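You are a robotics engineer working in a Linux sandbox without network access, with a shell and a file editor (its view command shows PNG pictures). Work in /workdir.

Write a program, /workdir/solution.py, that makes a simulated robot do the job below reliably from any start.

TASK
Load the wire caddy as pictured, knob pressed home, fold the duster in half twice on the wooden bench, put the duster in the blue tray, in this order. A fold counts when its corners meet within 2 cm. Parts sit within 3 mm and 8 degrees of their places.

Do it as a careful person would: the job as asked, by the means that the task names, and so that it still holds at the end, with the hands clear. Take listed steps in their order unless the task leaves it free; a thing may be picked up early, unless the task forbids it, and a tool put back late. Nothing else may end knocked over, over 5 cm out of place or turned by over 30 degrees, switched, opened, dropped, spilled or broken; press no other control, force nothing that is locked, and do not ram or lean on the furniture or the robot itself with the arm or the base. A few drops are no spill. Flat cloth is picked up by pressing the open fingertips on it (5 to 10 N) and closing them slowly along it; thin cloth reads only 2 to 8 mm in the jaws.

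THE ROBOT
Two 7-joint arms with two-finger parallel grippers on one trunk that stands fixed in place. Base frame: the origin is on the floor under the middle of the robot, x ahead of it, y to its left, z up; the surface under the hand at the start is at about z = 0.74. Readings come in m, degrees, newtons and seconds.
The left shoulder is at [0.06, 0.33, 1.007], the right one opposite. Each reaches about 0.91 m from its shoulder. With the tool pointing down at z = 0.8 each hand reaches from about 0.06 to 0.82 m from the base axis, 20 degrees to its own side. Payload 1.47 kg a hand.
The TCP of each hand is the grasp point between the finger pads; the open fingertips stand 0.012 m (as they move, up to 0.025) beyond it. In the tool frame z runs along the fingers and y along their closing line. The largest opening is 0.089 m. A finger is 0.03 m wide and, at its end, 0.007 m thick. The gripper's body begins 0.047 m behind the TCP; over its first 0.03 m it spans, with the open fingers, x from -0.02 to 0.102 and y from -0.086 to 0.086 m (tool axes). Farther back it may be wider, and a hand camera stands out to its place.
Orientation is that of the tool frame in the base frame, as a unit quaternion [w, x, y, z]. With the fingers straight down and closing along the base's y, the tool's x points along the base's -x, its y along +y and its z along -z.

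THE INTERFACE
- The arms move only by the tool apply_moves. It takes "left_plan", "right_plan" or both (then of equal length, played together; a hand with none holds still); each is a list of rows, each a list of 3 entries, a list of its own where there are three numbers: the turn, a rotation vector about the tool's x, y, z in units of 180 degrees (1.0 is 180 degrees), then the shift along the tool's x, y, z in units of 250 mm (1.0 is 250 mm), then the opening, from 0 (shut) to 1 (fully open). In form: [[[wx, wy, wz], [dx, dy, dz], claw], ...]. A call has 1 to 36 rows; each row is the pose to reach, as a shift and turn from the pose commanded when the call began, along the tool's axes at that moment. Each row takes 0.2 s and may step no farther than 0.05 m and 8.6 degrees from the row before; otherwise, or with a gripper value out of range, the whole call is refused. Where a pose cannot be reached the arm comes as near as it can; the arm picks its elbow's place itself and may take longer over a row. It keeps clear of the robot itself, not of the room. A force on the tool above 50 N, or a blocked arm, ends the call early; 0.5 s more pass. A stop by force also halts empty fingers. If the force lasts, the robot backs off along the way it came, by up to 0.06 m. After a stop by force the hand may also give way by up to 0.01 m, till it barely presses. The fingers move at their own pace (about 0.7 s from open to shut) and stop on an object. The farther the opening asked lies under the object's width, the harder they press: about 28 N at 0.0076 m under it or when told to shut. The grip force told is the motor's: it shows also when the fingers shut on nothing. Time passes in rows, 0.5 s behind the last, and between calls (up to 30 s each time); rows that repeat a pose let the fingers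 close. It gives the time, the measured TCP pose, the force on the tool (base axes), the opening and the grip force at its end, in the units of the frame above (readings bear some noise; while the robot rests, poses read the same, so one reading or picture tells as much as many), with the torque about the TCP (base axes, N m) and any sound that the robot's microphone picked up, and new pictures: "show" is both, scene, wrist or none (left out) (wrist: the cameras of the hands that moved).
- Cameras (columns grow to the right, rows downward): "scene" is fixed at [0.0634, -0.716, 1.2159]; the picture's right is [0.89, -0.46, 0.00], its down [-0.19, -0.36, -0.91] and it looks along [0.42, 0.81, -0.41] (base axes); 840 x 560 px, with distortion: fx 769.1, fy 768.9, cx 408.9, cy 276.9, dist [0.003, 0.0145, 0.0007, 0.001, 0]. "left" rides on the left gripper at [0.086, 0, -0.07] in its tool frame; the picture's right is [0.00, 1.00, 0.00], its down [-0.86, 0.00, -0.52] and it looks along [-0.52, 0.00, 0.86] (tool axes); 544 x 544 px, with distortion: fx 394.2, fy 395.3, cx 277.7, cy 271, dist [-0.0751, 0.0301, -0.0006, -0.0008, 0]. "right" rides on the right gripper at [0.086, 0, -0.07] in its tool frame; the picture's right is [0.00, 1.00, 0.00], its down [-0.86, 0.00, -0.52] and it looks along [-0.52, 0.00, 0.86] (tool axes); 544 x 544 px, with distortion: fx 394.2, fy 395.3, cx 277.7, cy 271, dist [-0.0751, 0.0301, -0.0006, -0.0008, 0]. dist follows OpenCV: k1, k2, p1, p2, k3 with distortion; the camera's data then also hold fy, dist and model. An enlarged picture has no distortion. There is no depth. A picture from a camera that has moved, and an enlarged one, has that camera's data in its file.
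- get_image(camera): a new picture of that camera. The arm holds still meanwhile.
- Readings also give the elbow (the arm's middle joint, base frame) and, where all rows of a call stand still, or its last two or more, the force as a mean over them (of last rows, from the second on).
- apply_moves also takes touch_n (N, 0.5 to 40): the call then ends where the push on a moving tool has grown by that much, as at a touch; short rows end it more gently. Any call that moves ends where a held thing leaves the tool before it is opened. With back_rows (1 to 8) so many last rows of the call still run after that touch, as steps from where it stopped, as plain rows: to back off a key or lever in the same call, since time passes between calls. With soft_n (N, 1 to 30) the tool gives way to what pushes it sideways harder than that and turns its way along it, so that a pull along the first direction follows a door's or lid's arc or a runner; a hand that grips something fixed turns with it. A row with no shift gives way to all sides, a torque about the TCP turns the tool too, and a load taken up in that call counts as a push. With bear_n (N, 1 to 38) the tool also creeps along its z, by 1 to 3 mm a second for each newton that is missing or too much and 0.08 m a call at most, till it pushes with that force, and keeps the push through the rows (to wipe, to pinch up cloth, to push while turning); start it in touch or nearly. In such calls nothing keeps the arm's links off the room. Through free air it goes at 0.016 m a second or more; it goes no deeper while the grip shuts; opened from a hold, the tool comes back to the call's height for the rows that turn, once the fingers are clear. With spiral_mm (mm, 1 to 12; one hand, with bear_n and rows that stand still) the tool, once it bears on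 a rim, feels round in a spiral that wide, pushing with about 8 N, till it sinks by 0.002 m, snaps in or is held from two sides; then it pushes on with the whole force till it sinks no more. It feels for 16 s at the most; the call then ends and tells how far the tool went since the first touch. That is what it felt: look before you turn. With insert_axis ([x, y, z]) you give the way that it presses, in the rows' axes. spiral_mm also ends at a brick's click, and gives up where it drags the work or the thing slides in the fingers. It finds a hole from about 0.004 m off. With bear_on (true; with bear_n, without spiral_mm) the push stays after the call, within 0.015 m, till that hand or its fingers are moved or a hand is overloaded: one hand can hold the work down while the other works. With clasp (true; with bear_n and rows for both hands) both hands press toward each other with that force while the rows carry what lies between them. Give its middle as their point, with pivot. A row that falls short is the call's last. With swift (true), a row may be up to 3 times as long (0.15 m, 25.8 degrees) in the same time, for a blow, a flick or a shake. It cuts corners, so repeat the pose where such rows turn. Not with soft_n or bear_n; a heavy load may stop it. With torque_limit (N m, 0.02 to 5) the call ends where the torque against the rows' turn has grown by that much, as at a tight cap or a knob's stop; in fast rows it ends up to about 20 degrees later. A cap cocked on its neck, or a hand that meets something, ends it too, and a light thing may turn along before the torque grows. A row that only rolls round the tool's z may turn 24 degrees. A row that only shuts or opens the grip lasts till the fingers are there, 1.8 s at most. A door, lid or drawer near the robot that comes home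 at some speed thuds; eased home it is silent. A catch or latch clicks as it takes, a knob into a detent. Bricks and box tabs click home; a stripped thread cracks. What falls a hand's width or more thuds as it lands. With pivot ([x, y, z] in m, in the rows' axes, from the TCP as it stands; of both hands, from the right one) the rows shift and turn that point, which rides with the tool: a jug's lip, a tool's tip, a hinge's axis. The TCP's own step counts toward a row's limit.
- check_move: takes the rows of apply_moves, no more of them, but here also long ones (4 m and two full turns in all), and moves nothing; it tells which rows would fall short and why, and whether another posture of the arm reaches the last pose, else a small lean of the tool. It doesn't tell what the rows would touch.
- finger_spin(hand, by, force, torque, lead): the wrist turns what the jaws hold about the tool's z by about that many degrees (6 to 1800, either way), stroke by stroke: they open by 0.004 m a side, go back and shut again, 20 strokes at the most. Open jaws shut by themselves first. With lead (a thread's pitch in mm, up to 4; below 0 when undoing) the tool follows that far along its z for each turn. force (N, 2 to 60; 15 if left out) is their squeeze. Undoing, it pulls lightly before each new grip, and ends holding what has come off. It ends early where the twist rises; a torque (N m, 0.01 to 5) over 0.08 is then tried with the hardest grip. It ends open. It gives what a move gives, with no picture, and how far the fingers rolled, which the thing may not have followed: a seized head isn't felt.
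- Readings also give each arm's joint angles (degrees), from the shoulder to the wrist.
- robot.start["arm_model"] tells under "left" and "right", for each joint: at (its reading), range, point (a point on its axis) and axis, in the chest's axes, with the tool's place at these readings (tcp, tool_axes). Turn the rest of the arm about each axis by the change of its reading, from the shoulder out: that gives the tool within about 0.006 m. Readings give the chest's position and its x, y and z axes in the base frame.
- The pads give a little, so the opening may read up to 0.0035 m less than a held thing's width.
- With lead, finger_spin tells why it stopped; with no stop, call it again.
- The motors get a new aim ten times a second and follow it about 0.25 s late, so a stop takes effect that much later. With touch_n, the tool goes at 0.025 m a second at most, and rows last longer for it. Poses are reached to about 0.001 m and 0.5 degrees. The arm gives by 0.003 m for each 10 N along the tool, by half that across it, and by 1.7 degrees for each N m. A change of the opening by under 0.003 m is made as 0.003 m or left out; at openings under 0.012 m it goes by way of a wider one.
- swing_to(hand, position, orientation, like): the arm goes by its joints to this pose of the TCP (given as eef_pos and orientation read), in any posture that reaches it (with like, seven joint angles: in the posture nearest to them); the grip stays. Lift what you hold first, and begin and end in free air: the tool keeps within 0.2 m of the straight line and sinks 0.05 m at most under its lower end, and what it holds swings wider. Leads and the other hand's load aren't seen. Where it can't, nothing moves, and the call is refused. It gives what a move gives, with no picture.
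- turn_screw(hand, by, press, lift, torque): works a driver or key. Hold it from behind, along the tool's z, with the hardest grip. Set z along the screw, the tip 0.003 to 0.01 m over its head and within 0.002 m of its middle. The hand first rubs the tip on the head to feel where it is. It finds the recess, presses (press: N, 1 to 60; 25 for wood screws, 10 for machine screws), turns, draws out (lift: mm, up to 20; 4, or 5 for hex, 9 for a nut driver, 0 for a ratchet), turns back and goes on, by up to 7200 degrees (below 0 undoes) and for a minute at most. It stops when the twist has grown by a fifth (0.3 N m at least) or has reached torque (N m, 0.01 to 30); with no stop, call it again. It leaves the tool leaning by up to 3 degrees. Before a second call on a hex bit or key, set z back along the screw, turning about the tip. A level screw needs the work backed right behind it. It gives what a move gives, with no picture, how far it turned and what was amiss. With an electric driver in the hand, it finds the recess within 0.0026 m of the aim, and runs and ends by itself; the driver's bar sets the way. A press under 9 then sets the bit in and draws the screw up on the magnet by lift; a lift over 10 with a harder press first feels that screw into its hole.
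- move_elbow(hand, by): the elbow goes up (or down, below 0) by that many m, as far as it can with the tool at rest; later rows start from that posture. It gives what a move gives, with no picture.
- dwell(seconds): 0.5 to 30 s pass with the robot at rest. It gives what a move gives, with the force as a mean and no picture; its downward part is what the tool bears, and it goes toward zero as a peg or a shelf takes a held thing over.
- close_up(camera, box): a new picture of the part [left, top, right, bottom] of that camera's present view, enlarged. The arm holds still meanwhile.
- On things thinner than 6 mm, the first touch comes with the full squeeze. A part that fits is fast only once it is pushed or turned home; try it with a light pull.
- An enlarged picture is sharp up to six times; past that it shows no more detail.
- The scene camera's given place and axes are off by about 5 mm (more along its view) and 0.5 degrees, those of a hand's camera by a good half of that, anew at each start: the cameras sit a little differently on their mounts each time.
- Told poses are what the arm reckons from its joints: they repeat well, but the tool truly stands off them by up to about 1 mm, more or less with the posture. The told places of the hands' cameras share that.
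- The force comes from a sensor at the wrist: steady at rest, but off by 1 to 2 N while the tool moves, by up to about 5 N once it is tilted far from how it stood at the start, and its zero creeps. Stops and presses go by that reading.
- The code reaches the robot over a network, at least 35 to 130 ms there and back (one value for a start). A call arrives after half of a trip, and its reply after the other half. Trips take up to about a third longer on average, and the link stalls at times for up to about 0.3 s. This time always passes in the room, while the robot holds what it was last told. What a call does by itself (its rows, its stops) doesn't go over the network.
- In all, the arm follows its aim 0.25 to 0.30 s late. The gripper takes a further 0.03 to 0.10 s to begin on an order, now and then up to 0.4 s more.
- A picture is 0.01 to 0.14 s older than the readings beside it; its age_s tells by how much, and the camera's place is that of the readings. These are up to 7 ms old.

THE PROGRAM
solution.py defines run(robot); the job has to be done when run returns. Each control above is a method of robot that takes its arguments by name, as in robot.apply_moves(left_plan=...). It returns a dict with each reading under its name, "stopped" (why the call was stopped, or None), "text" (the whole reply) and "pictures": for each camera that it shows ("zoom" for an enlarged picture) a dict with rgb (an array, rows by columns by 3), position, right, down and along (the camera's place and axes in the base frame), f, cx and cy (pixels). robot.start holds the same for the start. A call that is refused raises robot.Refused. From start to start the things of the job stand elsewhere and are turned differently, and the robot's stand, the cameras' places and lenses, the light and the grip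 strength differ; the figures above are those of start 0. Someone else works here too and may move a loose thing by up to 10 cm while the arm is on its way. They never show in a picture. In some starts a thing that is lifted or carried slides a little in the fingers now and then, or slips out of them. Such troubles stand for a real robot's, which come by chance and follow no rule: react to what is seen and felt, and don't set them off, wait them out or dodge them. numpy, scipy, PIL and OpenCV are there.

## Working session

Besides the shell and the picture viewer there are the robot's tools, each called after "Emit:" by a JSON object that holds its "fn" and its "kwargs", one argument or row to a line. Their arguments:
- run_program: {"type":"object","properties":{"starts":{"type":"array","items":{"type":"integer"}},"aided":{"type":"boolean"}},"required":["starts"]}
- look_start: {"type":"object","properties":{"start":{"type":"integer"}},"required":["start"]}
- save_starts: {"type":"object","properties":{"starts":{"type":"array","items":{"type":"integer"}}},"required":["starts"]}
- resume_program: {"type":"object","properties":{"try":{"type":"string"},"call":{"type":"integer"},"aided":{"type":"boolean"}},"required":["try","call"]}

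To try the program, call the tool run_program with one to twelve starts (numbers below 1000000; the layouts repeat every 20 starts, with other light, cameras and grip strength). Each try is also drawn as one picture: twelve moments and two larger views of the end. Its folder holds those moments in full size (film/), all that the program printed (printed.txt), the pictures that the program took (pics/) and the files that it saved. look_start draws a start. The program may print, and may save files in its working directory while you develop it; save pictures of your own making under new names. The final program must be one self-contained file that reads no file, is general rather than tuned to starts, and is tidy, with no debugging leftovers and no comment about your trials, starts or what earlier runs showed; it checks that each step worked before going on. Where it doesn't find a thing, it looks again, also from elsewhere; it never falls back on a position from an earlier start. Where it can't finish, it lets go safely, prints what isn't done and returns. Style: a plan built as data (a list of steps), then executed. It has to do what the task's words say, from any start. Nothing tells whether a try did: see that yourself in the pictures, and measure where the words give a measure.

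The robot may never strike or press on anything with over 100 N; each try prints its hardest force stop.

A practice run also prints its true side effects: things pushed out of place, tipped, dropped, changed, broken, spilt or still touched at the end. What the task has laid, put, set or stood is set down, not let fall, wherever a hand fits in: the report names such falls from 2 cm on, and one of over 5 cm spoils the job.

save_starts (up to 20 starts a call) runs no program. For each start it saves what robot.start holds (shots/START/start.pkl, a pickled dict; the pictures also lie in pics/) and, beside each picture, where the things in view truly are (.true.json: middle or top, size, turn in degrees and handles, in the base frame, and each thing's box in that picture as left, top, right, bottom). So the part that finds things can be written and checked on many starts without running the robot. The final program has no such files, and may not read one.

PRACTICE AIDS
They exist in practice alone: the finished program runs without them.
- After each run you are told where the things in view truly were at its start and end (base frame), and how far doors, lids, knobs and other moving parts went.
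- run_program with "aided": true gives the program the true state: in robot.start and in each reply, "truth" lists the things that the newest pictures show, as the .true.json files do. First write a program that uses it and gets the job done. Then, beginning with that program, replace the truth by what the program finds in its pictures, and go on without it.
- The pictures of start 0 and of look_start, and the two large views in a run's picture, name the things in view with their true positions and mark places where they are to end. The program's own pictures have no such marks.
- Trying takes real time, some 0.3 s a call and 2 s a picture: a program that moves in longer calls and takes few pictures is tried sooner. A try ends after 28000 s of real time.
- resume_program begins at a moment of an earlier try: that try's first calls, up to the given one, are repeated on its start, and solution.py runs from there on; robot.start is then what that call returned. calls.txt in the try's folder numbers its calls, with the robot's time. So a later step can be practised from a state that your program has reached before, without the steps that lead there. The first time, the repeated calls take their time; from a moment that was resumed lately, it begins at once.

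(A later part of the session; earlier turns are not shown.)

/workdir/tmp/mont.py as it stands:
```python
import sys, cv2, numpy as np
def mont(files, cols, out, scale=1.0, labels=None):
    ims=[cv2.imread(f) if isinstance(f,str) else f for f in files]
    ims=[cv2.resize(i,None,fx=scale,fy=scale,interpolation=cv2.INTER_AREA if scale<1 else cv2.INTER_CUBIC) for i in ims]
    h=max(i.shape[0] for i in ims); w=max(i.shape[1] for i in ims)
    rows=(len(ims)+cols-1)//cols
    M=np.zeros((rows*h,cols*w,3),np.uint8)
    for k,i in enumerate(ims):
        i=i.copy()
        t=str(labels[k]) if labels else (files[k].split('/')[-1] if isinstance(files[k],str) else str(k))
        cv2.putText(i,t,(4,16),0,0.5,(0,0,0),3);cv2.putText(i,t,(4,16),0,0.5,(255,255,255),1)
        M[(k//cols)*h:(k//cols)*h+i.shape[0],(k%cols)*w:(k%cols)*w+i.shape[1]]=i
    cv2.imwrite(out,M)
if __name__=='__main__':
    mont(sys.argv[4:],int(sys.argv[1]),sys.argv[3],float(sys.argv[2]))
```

View /workdir/tmp/a.png

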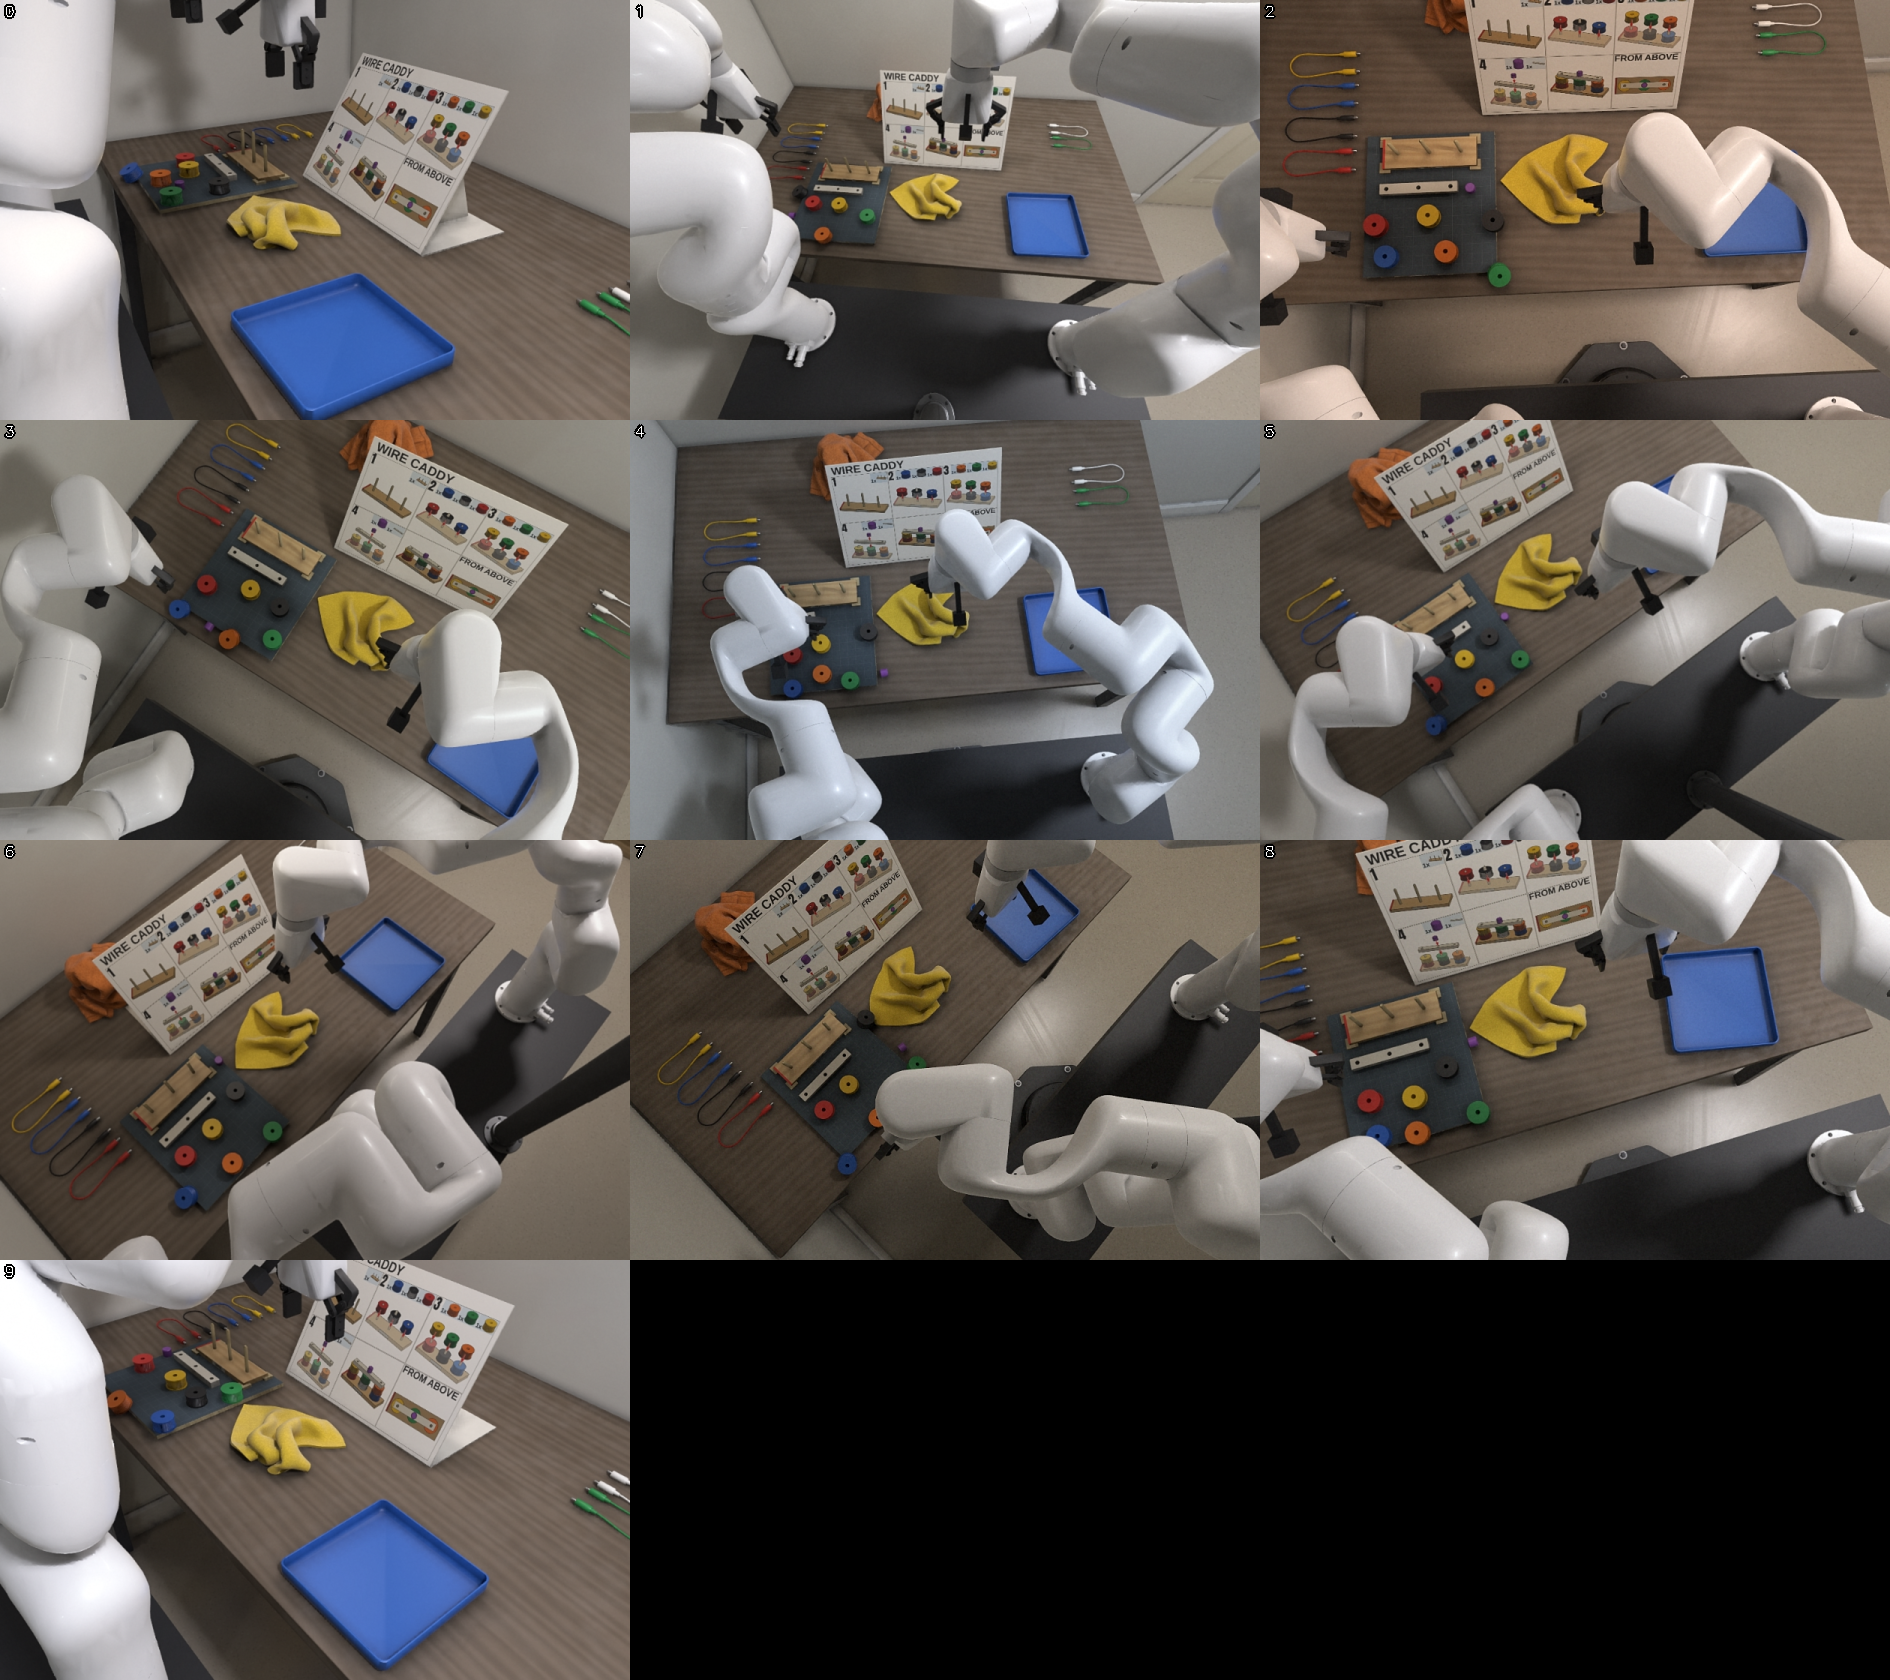

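View /workdir/tmp/b.png

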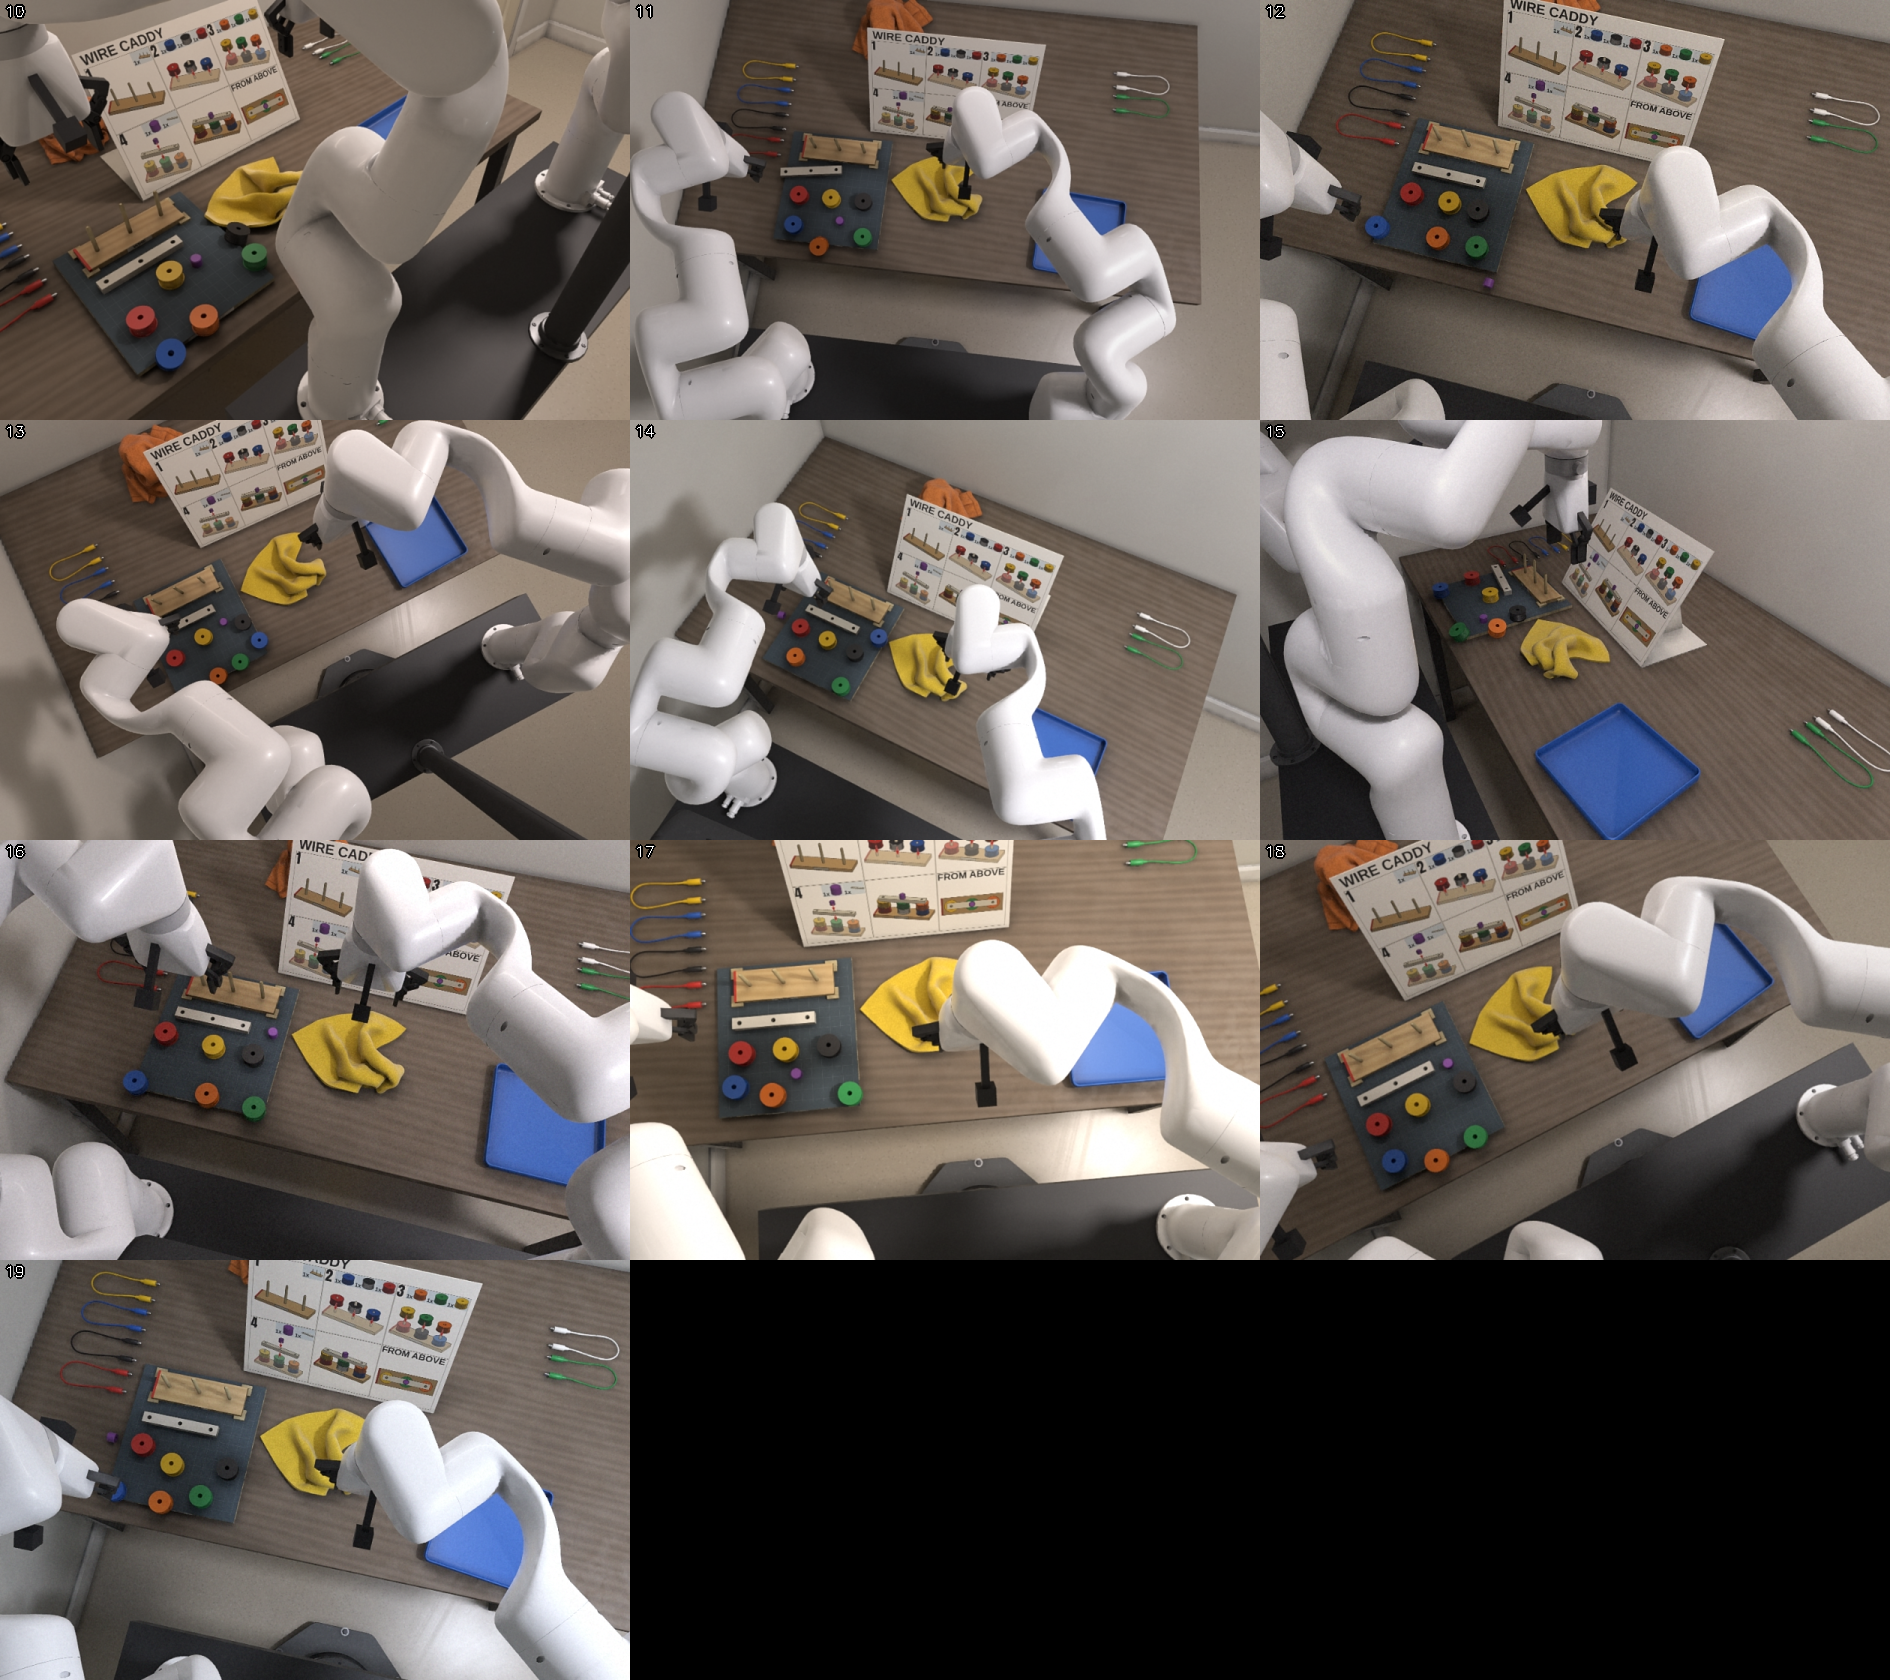

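```bash
cd /workdir; python3 -c "
import json,pickle
for i in range(20):
    th={}
    L=[]
    for c in ['scene','left','right']:
        for t in json.load(open(f'shots/{i}/pics/000_{c}.true.json'))['things']:
            t.pop('box',None)
            if t not in L: L.append(t)
    s=pickle.load(open(f'shots/{i}/start.pkl','rb'))
    print('==',i,s['left_eef_pos'],s['right_eef_pos'],s['chest position'][2])
    r=''
    for t in L:
        n=t['name']
        if n in('wire reel','knob','top bar'):
            if t['tilt']>0 or n!='wire reel' or t['centre'][2]<0.76: r+=f\" {n[:4]}{t['centre']} t{t['tilt']}\"+(f\" y{t['yaw']}\" if n=='top bar' else '')
    print(r)
    r=''
    for t in L:
        n=t['name']
        if n in('wire caddy','wire caddy leaflet') or (n=='blue tray' and 'top' in t) or n=='wooden bench': r+=f\" {n[-5:]}{t.get('centre',t.get('top'))} y{t['yaw']}\"
    print(r)
    for t in L:
        if t['name']=='duster': print('  ',t['centre'],t['own_corners'],t['lies_open'],t['top_z'])
"
```

```text
== 0 [0.406, 0.4222, 1.0982] [0.456, 0.0763, 1.0374] 1.0069
 wire[0.281, 0.517, 0.76] t25 top [0.469, 0.467, 0.758] t0 y-90.0 knob[0.355, 0.397, 0.759] t0
 bench[0.645, 0.165, 0.74] y-90.0  tray[0.39, -0.197, 0.744] y-88.0 aflet[0.725, 0.152, 0.873] y-89.0 caddy[0.545, 0.445, 0.793] y-90.0
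   [0.46, 0.151, 0.758] [[0.4, 0.165, 0.743], [0.442, 0.083, 0.743], [0.553, 0.069, 0.743], [0.481, 0.3, 0.746]] 0.44 0.801
== 1 [0.453, 0.4844, 1.0254] [0.462, -0.0234, 1.0416] 1.007
 wire[0.449, 0.491, 0.759] t23 top [0.469, 0.367, 0.758] t0 y-90.0 knob[0.365, 0.489, 0.75] t90
 bench[0.645, 0.065, 0.74] y-90.0  tray[0.398, -0.299, 0.744] y-88.0 caddy[0.545, 0.345, 0.793] y-90.0
   [0.46, 0.051, 0.758] [[0.4, 0.065, 0.743], [0.442, -0.017, 0.743], [0.553, -0.031, 0.743], [0.481, 0.2, 0.746]] 0.44 0.801
== 2 [0.3977, 0.5339, 1.1006] [0.4585, 0.0661, 1.0346] 1.0072
 wire[0.383, 0.305, 0.76] t25 top [0.569, 0.467, 0.758] t0 y-90.0 knob[0.564, 0.361, 0.759] t0
 bench[0.745, 0.165, 0.74] y-90.0 aflet[0.824, 0.125, 0.873] y-91.0 caddy[0.645, 0.445, 0.793] y-90.0
   [0.56, 0.151, 0.758] [[0.5, 0.165, 0.743], [0.542, 0.083, 0.743], [0.653, 0.069, 0.743], [0.581, 0.3, 0.746]] 0.44 0.801
== 3 [0.3785, 0.5097, 1.0174] [0.463, -0.0106, 1.0651] 1.0069
 wire[0.379, 0.515, 0.759] t23 wire[0.381, 0.372, 0.76] t26 top [0.569, 0.417, 0.758] t0 y-90.0 knob[0.381, 0.433, 0.75] t90
 bench[0.745, 0.115, 0.74] y-90.0  tray[0.481, -0.267, 0.744] y-93.0 caddy[0.645, 0.395, 0.793] y-90.0
   [0.56, 0.101, 0.758] [[0.5, 0.115, 0.743], [0.542, 0.033, 0.743], [0.653, 0.019, 0.743], [0.581, 0.25, 0.746]] 0.44 0.801
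== 4 [0.3925, 0.3485, 1.0842] [0.4623, 0.0127, 1.076] 1.0071
 top [0.528, 0.438, 0.758] t0 y96.0 knob[0.37, 0.19, 0.75] t90
 bench[0.695, 0.065, 0.74] y-90.0 caddy[0.595, 0.345, 0.793] y-90.0 aflet[0.771, 0.066, 0.873] y-89.0
   [0.51, 0.051, 0.758] [[0.45, 0.065, 0.743], [0.492, -0.017, 0.743], [0.603, -0.031, 0.743], [0.531, 0.2, 0.746]] 0.44 0.801
== 5 [0.4763, 0.3365, 1.0027] [0.3888, -0.0479, 1.0865] 1.0072
 wire[0.404, 0.44, 0.76] t25 top [0.569, 0.317, 0.758] t0 y-90.0 knob[0.534, 0.151, 0.748] t0
 bench[0.745, 0.015, 0.74] y-90.0  tray[0.494, -0.341, 0.744] y-97.0 caddy[0.645, 0.295, 0.793] y-90.0
   [0.56, 0.001, 0.758] [[0.5, 0.015, 0.743], [0.542, -0.067, 0.743], [0.654, -0.081, 0.743], [0.581, 0.15, 0.746]] 0.44 0.801
== 6 [0.1864, 0.7102, 1.0499] [0.4544, 0.0862, 1.0035] 1.0071
 wire[0.343, 0.588, 0.76] t26 top [0.469, 0.467, 0.758] t0 y-90.0 knob[0.522, 0.316, 0.759] t0
 bench[0.645, 0.165, 0.74] y-90.0  tray[0.383, -0.193, 0.744] y-92.0 aflet[0.716, 0.169, 0.873] y-93.0 caddy[0.545, 0.445, 0.793] y-90.0
   [0.46, 0.151, 0.758] [[0.4, 0.165, 0.743], [0.442, 0.083, 0.743], [0.553, 0.069, 0.743], [0.481, 0.3, 0.746]] 0.44 0.801
== 7 [0.3577, 0.3954, 1.1006] [0.5353, -0.0187, 1.0337] 1.0072
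 wire[0.647, 0.298, 0.759] t22 wire[0.429, 0.582, 0.759] t24 wire[0.468, 0.299, 0.759] t23 top [0.619, 0.467, 0.758] t0 y-90.0 knob[0.529, 0.287, 0.75] t90
 bench[0.795, 0.165, 0.74] y-90.0  tray[0.544, -0.212, 0.744] y-94.0 aflet[0.859, 0.175, 0.873] y-92.0
   [0.61, 0.15, 0.758] [[0.55, 0.165, 0.743], [0.592, 0.083, 0.743], [0.704, 0.068, 0.743], [0.627, 0.282, 0.762]] 0.44 0.801
== 8 [0.404, 0.5162, 1.0828] [0.4631, 0.0091, 1.0933] 1.0069
 top [0.519, 0.467, 0.758] t0 y-90.0 knob[0.499, 0.3, 0.75] t90
 bench[0.695, 0.165, 0.74] y-90.0  tray[0.442, -0.215, 0.744] y-101.0 caddy[0.595, 0.445, 0.793] y-90.0
   [0.51, 0.151, 0.758] [[0.45, 0.165, 0.743], [0.492, 0.083, 0.743], [0.603, 0.069, 0.743], [0.531, 0.3, 0.746]] 0.44 0.801
== 9 [0.3846, 0.2569, 1.0732] [0.5117, -0.0921, 1.0295] 1.0069
 wire[0.33, 0.297, 0.76] t24 top [0.519, 0.317, 0.758] t0 y-90.0 knob[0.505, 0.422, 0.759] t0
 bench[0.695, 0.015, 0.74] y-90.0  tray[0.436, -0.347, 0.744] y-90.0 aflet[0.773, -0.009, 0.873] y-90.0 caddy[0.595, 0.295, 0.793] y-90.0
   [0.51, 0.001, 0.758] [[0.45, 0.015, 0.743], [0.492, -0.067, 0.743], [0.604, -0.081, 0.743], [0.531, 0.15, 0.746]] 0.44 0.801
== 10 [0.4182, 0.4855, 1.0732] [0.4625, 0.0251, 1.0501] 1.007
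 wire[0.41, 0.251, 0.76] t24 wire[0.279, 0.477, 0.759] t24 top [0.469, 0.417, 0.758] t0 y-90.0 knob[0.407, 0.343, 0.759] t0
 bench[0.645, 0.115, 0.74] y-90.0 aflet[0.714, 0.116, 0.873] y-91.0 caddy[0.545, 0.395, 0.793] y-90.0
   [0.457, 0.132, 0.758] [[0.397, 0.146, 0.743], [0.443, 0.068, 0.743], [0.548, 0.047, 0.746], [0.481, 0.271, 0.769]] 0.46 0.804
== 11 [0.4486, 0.424, 1.1001] [0.54, -0.0409, 1.0421] 1.007
 wire[0.382, 0.307, 0.76] t26 top [0.578, 0.361, 0.758] t0 y99.0 knob[0.452, 0.265, 0.759] t0
 bench[0.745, 0.015, 0.74] y-90.0 aflet[0.81, 0.015, 0.873] y-90.0 caddy[0.645, 0.295, 0.793] y-90.0
   [0.56, 0.001, 0.758] [[0.5, 0.015, 0.743], [0.542, -0.067, 0.743], [0.653, -0.081, 0.743], [0.581, 0.15, 0.746]] 0.44 0.801
== 12 [0.3677, 0.4764, 1.1] [0.4633, -0.0094, 0.9937] 1.007
 top [0.569, 0.417, 0.758] t0 y-90.0 knob[0.365, 0.27, 0.75] t90
 bench[0.745, 0.115, 0.74] y-90.0  tray[0.489, -0.25, 0.744] y-94.0 aflet[0.808, 0.14, 0.873] y-91.0 caddy[0.645, 0.395, 0.793] y-90.0
   [0.56, 0.101, 0.758] [[0.5, 0.115, 0.743], [0.542, 0.033, 0.743], [0.653, 0.019, 0.743], [0.581, 0.25, 0.746]] 0.44 0.801
== 13 [0.4573, 0.4487, 1.0004] [0.4631, 0.0081, 1.0915] 1.0069
 top [0.519, 0.417, 0.758] t0 y-90.0 knob[0.471, 0.329, 0.759] t0
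 bench[0.695, 0.115, 0.74] y-90.0  tray[0.441, -0.257, 0.744] y-87.0 caddy[0.595, 0.395, 0.793] y-90.0
   [0.51, 0.101, 0.758] [[0.45, 0.115, 0.743], [0.492, 0.033, 0.743], [0.603, 0.019, 0.743], [0.531, 0.25, 0.746]] 0.44 0.801
== 14 [0.4527, 0.3514, 1.0336] [0.459, -0.0581, 1.0349] 1.0068
 top [0.519, 0.367, 0.758] t0 y-90.0 knob[0.472, 0.505, 0.75] t90
 bench[0.695, 0.065, 0.74] y-90.0 caddy[0.595, 0.345, 0.793] y-90.0
   [0.51, 0.051, 0.758] [[0.45, 0.065, 0.743], [0.492, -0.017, 0.743], [0.603, -0.031, 0.743], [0.531, 0.2, 0.746]] 0.44 0.801
== 15 [0.3695, 0.2786, 1.095] [0.4613, -0.0349, 1.0407] 1.007
 wire[0.279, 0.177, 0.76] t23 wire[0.367, 0.148, 0.759] t22 top [0.47, 0.369, 0.758] t0 y81.0 knob[0.352, 0.203, 0.759] t0
 bench[0.645, 0.015, 0.74] y-90.0  tray[0.398, -0.336, 0.744] y-82.0 aflet[0.712, 0.073, 0.873] y-93.0 caddy[0.545, 0.295, 0.793] y-90.0
   [0.46, 0.001, 0.758] [[0.4, 0.015, 0.743], [0.442, -0.067, 0.743], [0.553, -0.081, 0.743], [0.481, 0.15, 0.746]] 0.44 0.801
== 16 [0.369, 0.2791, 1.1006] [0.4626, 0.0108, 1.0141] 1.007
 top [0.469, 0.317, 0.758] t0 y-90.0 knob[0.469, 0.187, 0.759] t0
 bench[0.645, 0.015, 0.74] y-90.0  tray[0.404, -0.377, 0.744] y-90.0 aflet[0.717, 0.006, 0.873] y-91.0 caddy[0.545, 0.295, 0.793] y-90.0
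   [0.46, 0.001, 0.758] [[0.4, 0.015, 0.743], [0.442, -0.067, 0.743], [0.553, -0.081, 0.743], [0.481, 0.15, 0.746]] 0.44 0.801
== 17 [0.4301, 0.5016, 1.0695] [0.3876, 0.0565, 1.0505] 1.0071
 top [0.519, 0.417, 0.758] t0 y-90.0 knob[0.41, 0.377, 0.759] t0
 bench[0.695, 0.115, 0.74] y-90.0  tray[0.445, -0.254, 0.744] y-90.0 caddy[0.595, 0.395, 0.793] y-90.0
   [0.51, 0.101, 0.758] [[0.45, 0.115, 0.743], [0.492, 0.033, 0.743], [0.603, 0.019, 0.743], [0.531, 0.25, 0.746]] 0.44 0.801
== 18 [0.3683, 0.524, 1.0885] [0.3867, 0.061, 1.0878] 1.007
 top [0.519, 0.417, 0.758] t0 y-90.0 knob[0.508, 0.306, 0.759] t0
 bench[0.695, 0.115, 0.74] y-90.0 caddy[0.595, 0.395, 0.793] y-90.0
   [0.51, 0.101, 0.758] [[0.45, 0.115, 0.743], [0.492, 0.033, 0.743], [0.603, 0.019, 0.743], [0.531, 0.25, 0.746]] 0.44 0.801
== 19 [0.3608, 0.4925, 1.0895] [0.4559, 0.0773, 1.0313] 1.0069
 top [0.569, 0.467, 0.758] t0 y-90.0 knob[0.513, 0.603, 0.75] t90
 bench[0.745, 0.165, 0.74] y-90.0  tray[0.49, -0.195, 0.744] y-97.0 aflet[0.811, 0.156, 0.873] y-92.0 caddy[0.645, 0.445, 0.793] y-90.0
   [0.56, 0.151, 0.758] [[0.5, 0.165, 0.743], [0.542, 0.083, 0.743], [0.653, 0.069, 0.743], [0.581, 0.3, 0.746]] 0.44 0.801
```

```bash
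cd /workdir; mkdir -p dev; cat > dev/lib0.py <<'E'
import numpy as np, cv2, pickle, time
from scipy.spatial.transform import Rotation as Rot, Slerp
DOWN=np.array([[-1,0,0],[0,1,0],[0,0,-1.]])
def Rz(d): return Rot.from_euler('z',d,degrees=True).as_matrix()
def Ry(d): return Rot.from_euler('y',d,degrees=True).as_matrix()
def Rx(d): return Rot.from_euler('x',d,degrees=True).as_matrix()
def q2m(q): return Rot.from_quat([q[1],q[2],q[3],q[0]]).as_matrix()
def m2q(m):
    q=Rot.from_matrix(m).as_quat(); return [float(q[3]),float(q[0]),float(q[1]),float(q[2])]
class B:
    def __init__(s,robot):
        s.r=robot; s.last=robot.start; s.claw={h:min(1,robot.start[h+'_gripper_width']/0.0888) for h in('left','right')}; s.n=0
    def pose(s,h): return np.array(s.last[h+'_eef_pos']),q2m(s.last[h+'_orientation'])
    def rows(s,h,way,step=0.04,rstep=7.5,claw=None):
        p0,R0=s.pose(h); p,R=p0,R0; out=[]
        c=s.claw[h] if claw is None else claw
        for (p1,R1) in way:
            p1=np.array(p1,float); R1=R if R1 is None else R1
            rv=Rot.from_matrix(R.T@R1).as_rotvec()
            n=max(1,int(np.ceil(max(np.linalg.norm(p1-p)/step,np.degrees(np.linalg.norm(rv))/rstep))))
            for k in range(1,n+1):
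                pk=p+(p1-p)*k/n; Rk=R@Rot.from_rotvec(rv*k/n).as_matrix()
                out.append([list(Rot.from_matrix(R0.T@Rk).as_rotvec()/np.pi),list(R0.T@(pk-p0)/0.25),c])
            p,R=p1,R1
        return out
    def go(s,h,p,R=None,claw=None,step=0.04,rstep=7.5,hold=0,**kw):
        if claw is not None: s.claw[h]=claw
        while True:
            rows=s.rows(h,[(p,R)],step,rstep); rows+= [rows[-1]]*hold
            s.last=s.r.apply_moves(**{h+'_plan':rows[:36]},**kw)
            if len(rows)<=36 or s.last['stopped']: break
        pp,RR=s.pose(h)
        print('go',h,np.round(p,4),'->',pp,'F',s.last[h+'_ft_force'],'w',s.last[h+'_gripper_width'],s.last['stopped'],'t',s.last['time_s'])
        return s.last
    def grip(s,h,c,**kw):
        s.claw[h]=c
        s.last=s.r.apply_moves(**{h+'_plan':[[[0,0,0],[0,0,0],c]]},**kw)
        print('grip',h,c,s.last[h+'_gripper_width'],s.last[h+'_grip_force'],s.last[h+'_ft_force'])
        return s.last
    def pic(s,cam,name=None,box=None):
        r=s.r.get_image(camera=cam) if box is None else s.r.close_up(camera=cam,box=box)
        p=r['pictures'][cam if box is None else 'zoom']
        if name:
            pickle.dump(dict(p,truth=r.get('truth'),last={k:v for k,v in s.last.items() if k!='pictures'}),open(name+'.pkl','wb'))
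        return p
def look_pose(target,dist,tilt_from_vertical=0,yaw=0):
    """tool pose that makes the hand camera look at target; tilt>0 looks forward (away from the robot)"""
    R=Rz(yaw)@Ry(31.2-tilt_from_vertical)@DOWN
    al=R@np.array([-0.518,0,0.856]); cam=np.array(target)-dist*al
    return cam-R@np.array([0.086,0,-0.07]),R
E
cat dev/lib0.py > solution.py; cat >> solution.py <<'E'
def run(robot):
    b=B(robot)
    print([m for m in dir(robot) if not m.startswith('_')])
    p,R=look_pose([0.70,0.15,0.87],0.42,55)
    r=b.go('right',p,R)
    print(r['text']); print(r.keys())
    b.pic('right','leaf')
    for bx in ([80,100,280,300],[260,100,460,300],[80,250,280,450],[260,250,460,450]):
        b.pic('right',box=bx)
    p,R=look_pose([0.46,0.15,0.75],0.35,0)
    b.go('right',p,R); b.pic('right','dust')
    p,R=look_pose([0.42,0.44,0.75],0.35,0)
    b.go('left',p,R); r=b.pic('left','board')
    p,R=look_pose([0.545,0.445,0.79],0.2,30)
    b.go('left',p,R); r=b.pic('left','caddy')
    p,R=look_pose([0.355,0.397,0.76],0.2,30)
    b.go('left',p,R); r=b.pic('left','knob'); b.pic('left',box=[200,200,350,350])
    print(robot.get_image(camera='scene'))
E
```

```text
(no output)
```

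Emit:
{"fn": "run_program", "kwargs": {
  "starts": [0],
  "aided": true
}}

```text
start 0: the program ran to its end; ended at 10 s after 16 calls; force stops 0; side effects: none; picture: runs/002_start0/film.png
truly, at the start (base frame, m): wire reel middle [0.408, 0.529, 0.763], turned -90.0 degrees; wire reel middle [0.424, 0.344, 0.763], turned -171.0 degrees; wire reel middle [0.281, 0.517, 0.76], turned -162.0 degrees; wire reel middle [0.398, 0.469, 0.763], turned -6.0 degrees; wire reel middle [0.321, 0.338, 0.763], turned 103.0 degrees; wire reel middle [0.328, 0.445, 0.763], turned -90.0 degrees; top bar middle [0.469, 0.467, 0.758], turned -90.0 degrees; knob middle [0.355, 0.397, 0.759], turned -98.0 degrees; duster middle [0.46, 0.151, 0.758], its own corners [[0.4, 0.165, 0.743], [0.442, 0.083, 0.743], [0.553, 0.069, 0.743], [0.481, 0.3, 0.746]], 44% lying open; wooden bench top [0.645, 0.165, 0.74], turned -90.0 degrees; blue tray top [0.39, -0.197, 0.744], turned -88.0 degrees; wire caddy leaflet middle [0.725, 0.152, 0.873], turned -89.0 degrees; wire caddy board middle [0.44, 0.445, 0.748], turned -90.0 degrees; wire caddy middle [0.545, 0.445, 0.793], turned -90.0 degrees; blue tray middle [0.39, -0.197, 0.752], turned -88.0 degrees; red plug middle [0.519, 0.626, 0.746], turned -1.0 degrees
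truly, at the end (base frame, m): wire reel middle [0.408, 0.529, 0.763], turned -90.0 degrees; wire reel middle [0.424, 0.344, 0.763], turned -171.0 degrees; wire reel middle [0.281, 0.517, 0.76], turned -162.0 degrees; wire reel middle [0.398, 0.469, 0.763], turned -6.0 degrees; wire reel middle [0.321, 0.338, 0.763], turned 103.0 degrees; wire reel middle [0.328, 0.445, 0.763], turned -90.0 degrees; top bar middle [0.469, 0.467, 0.758], turned -90.0 degrees; knob middle [0.355, 0.397, 0.759], turned -98.0 degrees; duster middle [0.46, 0.151, 0.758], its own corners [[0.4, 0.165, 0.743], [0.442, 0.083, 0.743], [0.553, 0.069, 0.743], [0.481, 0.3, 0.746]], 44% lying open; wooden bench top [0.645, 0.165, 0.74], turned -90.0 degrees; blue tray top [0.39, -0.197, 0.744], turned -88.0 degrees; wire caddy board middle [0.44, 0.445, 0.748], turned -90.0 degrees; wire caddy middle [0.545, 0.445, 0.793], turned -90.0 degrees; red plug middle [0.519, 0.626, 0.746], turned -1.0 degrees; wire caddy leaflet middle [0.725, 0.152, 0.873], turned -89.0 degrees; red plug middle [0.561, 0.626, 0.746], turned -179.0 degrees
7, 0.067, 0.764], [0.565, 0.093, 0.743], [0.481, 0.3, 0.746]], 'top_z': 0.801, 'own_corners': [[0.4, 0.165, 0.743], [0.442, 0.083, 0.743], [0.553, 0.069, 0.743], [0.481, 0.3, 0.746]], 'lies_open': 0.44}, {'name': 'wooden bench', 'top': [0.645, 0.165, 0.74], 'size': [1.34, 0.79], 'yaw': -90.0}, {'name': 'blue tray', 'top': [0.39, -0.197, 0.744], 'size': [0.203, 0.203], 'yaw': -88.0}, {'name': 'wire caddy board', 'centre': [0.44, 0.445, 0.748], 'size': [0.27, 0.3, 0.017], 'yaw': -90.0, 'tilt': 0, 'foot_top_z': [0.74, 0.757]}, {'name': 'wire caddy', 'centre': [0.545, 0.445, 0.793], 'size': [0.196, 0.064, 0.085], 'yaw': -90.0, 'tilt': 0, 'foot_top_z': [0.751, 0.836]}, {'name':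 'red plug', 'centre': [0.519, 0.626, 0.746], 'size': [0.012, 0.012, 0.045], 'yaw': -1.0, 'tilt': 90, 'foot_top_z': [0.74, 0.752]}, {'name': 'wire caddy leaflet', 'centre': [0.725, 0.152, 0.873], 'size': [0.42, 0.193, 0.265], 'yaw': -89.0, 'tilt': 0, 'foot_top_z': [0.74, 1.005]}, {'name': 'red plug', 'centre': [0.561, 0.626, 0.746], 'size': [0.012, 0.012, 0.045], 'yaw': -179.0, 'tilt': 90, 'foot_top_z': [0.74, 0.752]}], 'pictures': {'scene': {'position': array([ 0.0634, -0.716 ,  1.2159]), 'right': array([ 0.8867, -0.4624,  0.    ]), 'down': array([-0.1878, -0.3602, -0.9138]), 'along': array([ 0.4225,  0.8102, -0.4062]), 'f': 769.1, 'cx': 408.9, 'cy': 276.9, 'fy': 768.9, 'dist': array([0.003 , 0.0145, 0.0007, 0.001 , 0.    ]), 'model': 'radial', 'age_s': 0.035, 'rgb': array([[[122, 117, 113],
        [122, 118, 114],
        [122, 118, 115],
        ...,
        [131, 127, 122],
        [131, 126, 121],
        [131, 127, 121]],

       [[122, 118, 114],
        [124, 119, 115],
        [124, 120, 117],
        ...,
        [131, 125, 121],
        [130, 124, 120],
        [130, 125, 121]],

       [[124, 120, 116],
        [125, 120, 116],
        [124, 121, 117],
        ...,
        [131, 126, 122],
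        [130, 124, 121],
        [129, 124, 121]],

       ...,

       [[154, 152, 153],
        [155, 153, 154],
        [155, 152, 154],
        ...,
        [104,  90,  79],
        [103,  91,  79],
        [104,  91,  79]],

       [[155, 153, 154],
        [155, 154, 154],
        [155, 153, 154],
        ...,
        [103,  89,  78],
        [102,  89,  78],
        [102,  88,  78]],

       [[155, 153, 153],
        [155, 154, 155],
        [155, 152, 153],
        ...,
        [103,  91,  78],
        [103,  90,  78],
        [102,  89,  78]]], shape=(560, 840, 3), dtype=uint8)}}}
```

```bash
cd /workdir; ls -R runs/002_start0; cut -c1-300 runs/002_start0/printed.txt | head -40; cat runs/002_start0/calls.txt | cut -c1-200
```

```text
runs/002_start0:
board.pkl
caddy.pkl
calls.txt
dust.pkl
film
film.png
knob.pkl
leaf.pkl
pics
printed.txt
solution.py

runs/002_start0/film:
00_0s.png
01_0s.png
02_6s.png
03_6s.png
04_6s.png
05_6s.png
06_10s.png
07_10s.png
08_10s.png
09_10s.png
10_10s.png
11_10s.png

runs/002_start0/pics:
000_left.json
000_left.png
000_right.json
000_right.png
000_scene.json
000_scene.png
002_right.json
002_right.png
003_zoom.json
003_zoom.png
004_zoom.json
004_zoom.png
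005_zoom.json
005_zoom.png
006_zoom.json
006_zoom.png
008_right.json
008_right.png
011_left.json
011_left.png
013_left.json
013_left.png
015_left.json
015_left.png
016_zoom.json
016_zoom.png
017_scene.json
017_scene.png
['Refused', 'start']
go right [0.4628 0.15   1.0818] -> [0.4634 0.1498 1.0825] F [-0.6, 0.5, 0.2] w 0.0888 None t 1.6
time_s: 1.6
left_eef_pos: [0.4059, 0.4223, 1.0982]
left_orientation: [0.0, -0.001, 1.0, 0.0]
left_ft_force: [0.1, 0.1, 0.1]
left_torque: [-0.01, 0.01, 0.0]
left_gripper_width: 0.0888
left_grip_force: 0.1
left_joint angles: [-30.2, -23.5, 11.9, 117.8, 4.7, 85.3, 160.3]
left_elbow: [0.0051, 0.2858, 1.296]
right_eef_pos: [0.4634, 0.1498, 1.0825]
right_orientation: [0.206, 0.0, 0.979, -0.002]
right_ft_force: [-0.6, 0.5, 0.2]
right_torque: [-0.05, -0.06, -0.04]
right_gripper_width: 0.0888
right_grip_force: 0.1
right_joint angles: [53.3, 18.9, 4.4, 79.4, -22.9, 70.0, -116.9]
right_elbow: [0.143, -0.2121, 1.267]
right joints allow a turn about the tool's z of: [300.0, -60.0]
chest position: [0.0, -0.0, 1.0069]
chest axes: [[1.0, 0.0, 0.0], [0.0, 1.0, 0.0], [0.0, 0.0, 1.0]]
dict_keys(['stopped', 'text', 'time_s', 'left_eef_pos', 'left_orientation', 'left_ft_force', 'left_torque', 'left_gripper_width', 'left_grip_force', 'left_joint angles', 'left_elbow', 'right_eef_pos', 'right_orientation', 'right_ft_force', 'right_torque', 'right_gripper_width', 'right_grip_force', '
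go right [0.4974 0.15   0.9958] -> [0.4828 0.1505 1.0323] F [-0.3, -0.2, 0.6] w 0.0888 None t 3.8
go left [0.4574 0.44   0.9958] -> [0.4575 0.4396 0.9953] F [0.6, 0.5, 0.5] w 0.0888 None t 5.8
go left [0.5295 0.445  0.8915] -> [0.5292 0.4454 0.8923] F [-0.1, 0.0, -0.1] w 0.0888 None t 7.5
go left [0.3395 0.397  0.8615] -> [0.3398 0.3973 0.8605] F [0.0, -0.1, 0.1] w 0.0888 None t 9.3
{'stopped': None, 'text': 'taken', 'taken': '', 'truth': [{'name': 'wire reel', 'centre': [0.408, 0.529, 0.763], 'size': [0.044, 0.042, 0.024], 'yaw': -90.0, 'tilt': 0, 'foot_top_z': [0.751, 0.775]}, {'name': 'wire reel', 'centre': [0.424, 0.344, 0.763], 'size': [0.044, 0.042, 0.024], 'yaw': -171.0,
        [122, 118, 114],
        [122, 118, 115],
        ...,
        [131, 127, 122],
        [131, 126, 121],
        [131, 127, 121]],

       [[122, 118, 114],
        [124, 119, 115],
        [124, 120, 117],
        ...,
        [131, 125, 121],
1 1.6 s apply_moves
2 1.7 s get_image
3 1.8 s close_up
4 1.9 s close_up
5 2.0 s close_up
6 2.2 s close_up
7 3.8 s apply_moves
8 3.9 s get_image
9 5.8 s apply_moves
10 5.9 s get_image
11 7.5 s apply_moves
12 7.6 s get_image
13 9.3 s apply_moves
14 9.4 s get_image
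15 9.5 s close_up
16 9.6 s get_image
```

```bash
cd /workdir/runs/002_start0/pics; python3 ../../../tmp/mont.py 3 1 ../../../tmp/a.png 002_right.png 008_right.png 011_left.png 013_left.png 015_left.png 016_zoom.png;  python3 ../../../tmp/mont.py 2 1 ../../../tmp/b.png 00[3-6]_zoom.png; cat 016_zoom.json; python3 -c "
import cv2; print(cv2.imread('016_zoom.png').shape)"
```

```text
{"position": [0.2553, 0.3989, 0.9331], "right": [0.0068, 1.0, -0.0036], "down": [0.8664, -0.0041, 0.4993], "along": [0.4993, -0.0065, -0.8664], "f": 1421.6, "cx": 281.5, "cy": 257.2, "age_s": 0.022}(544, 544, 3)
```

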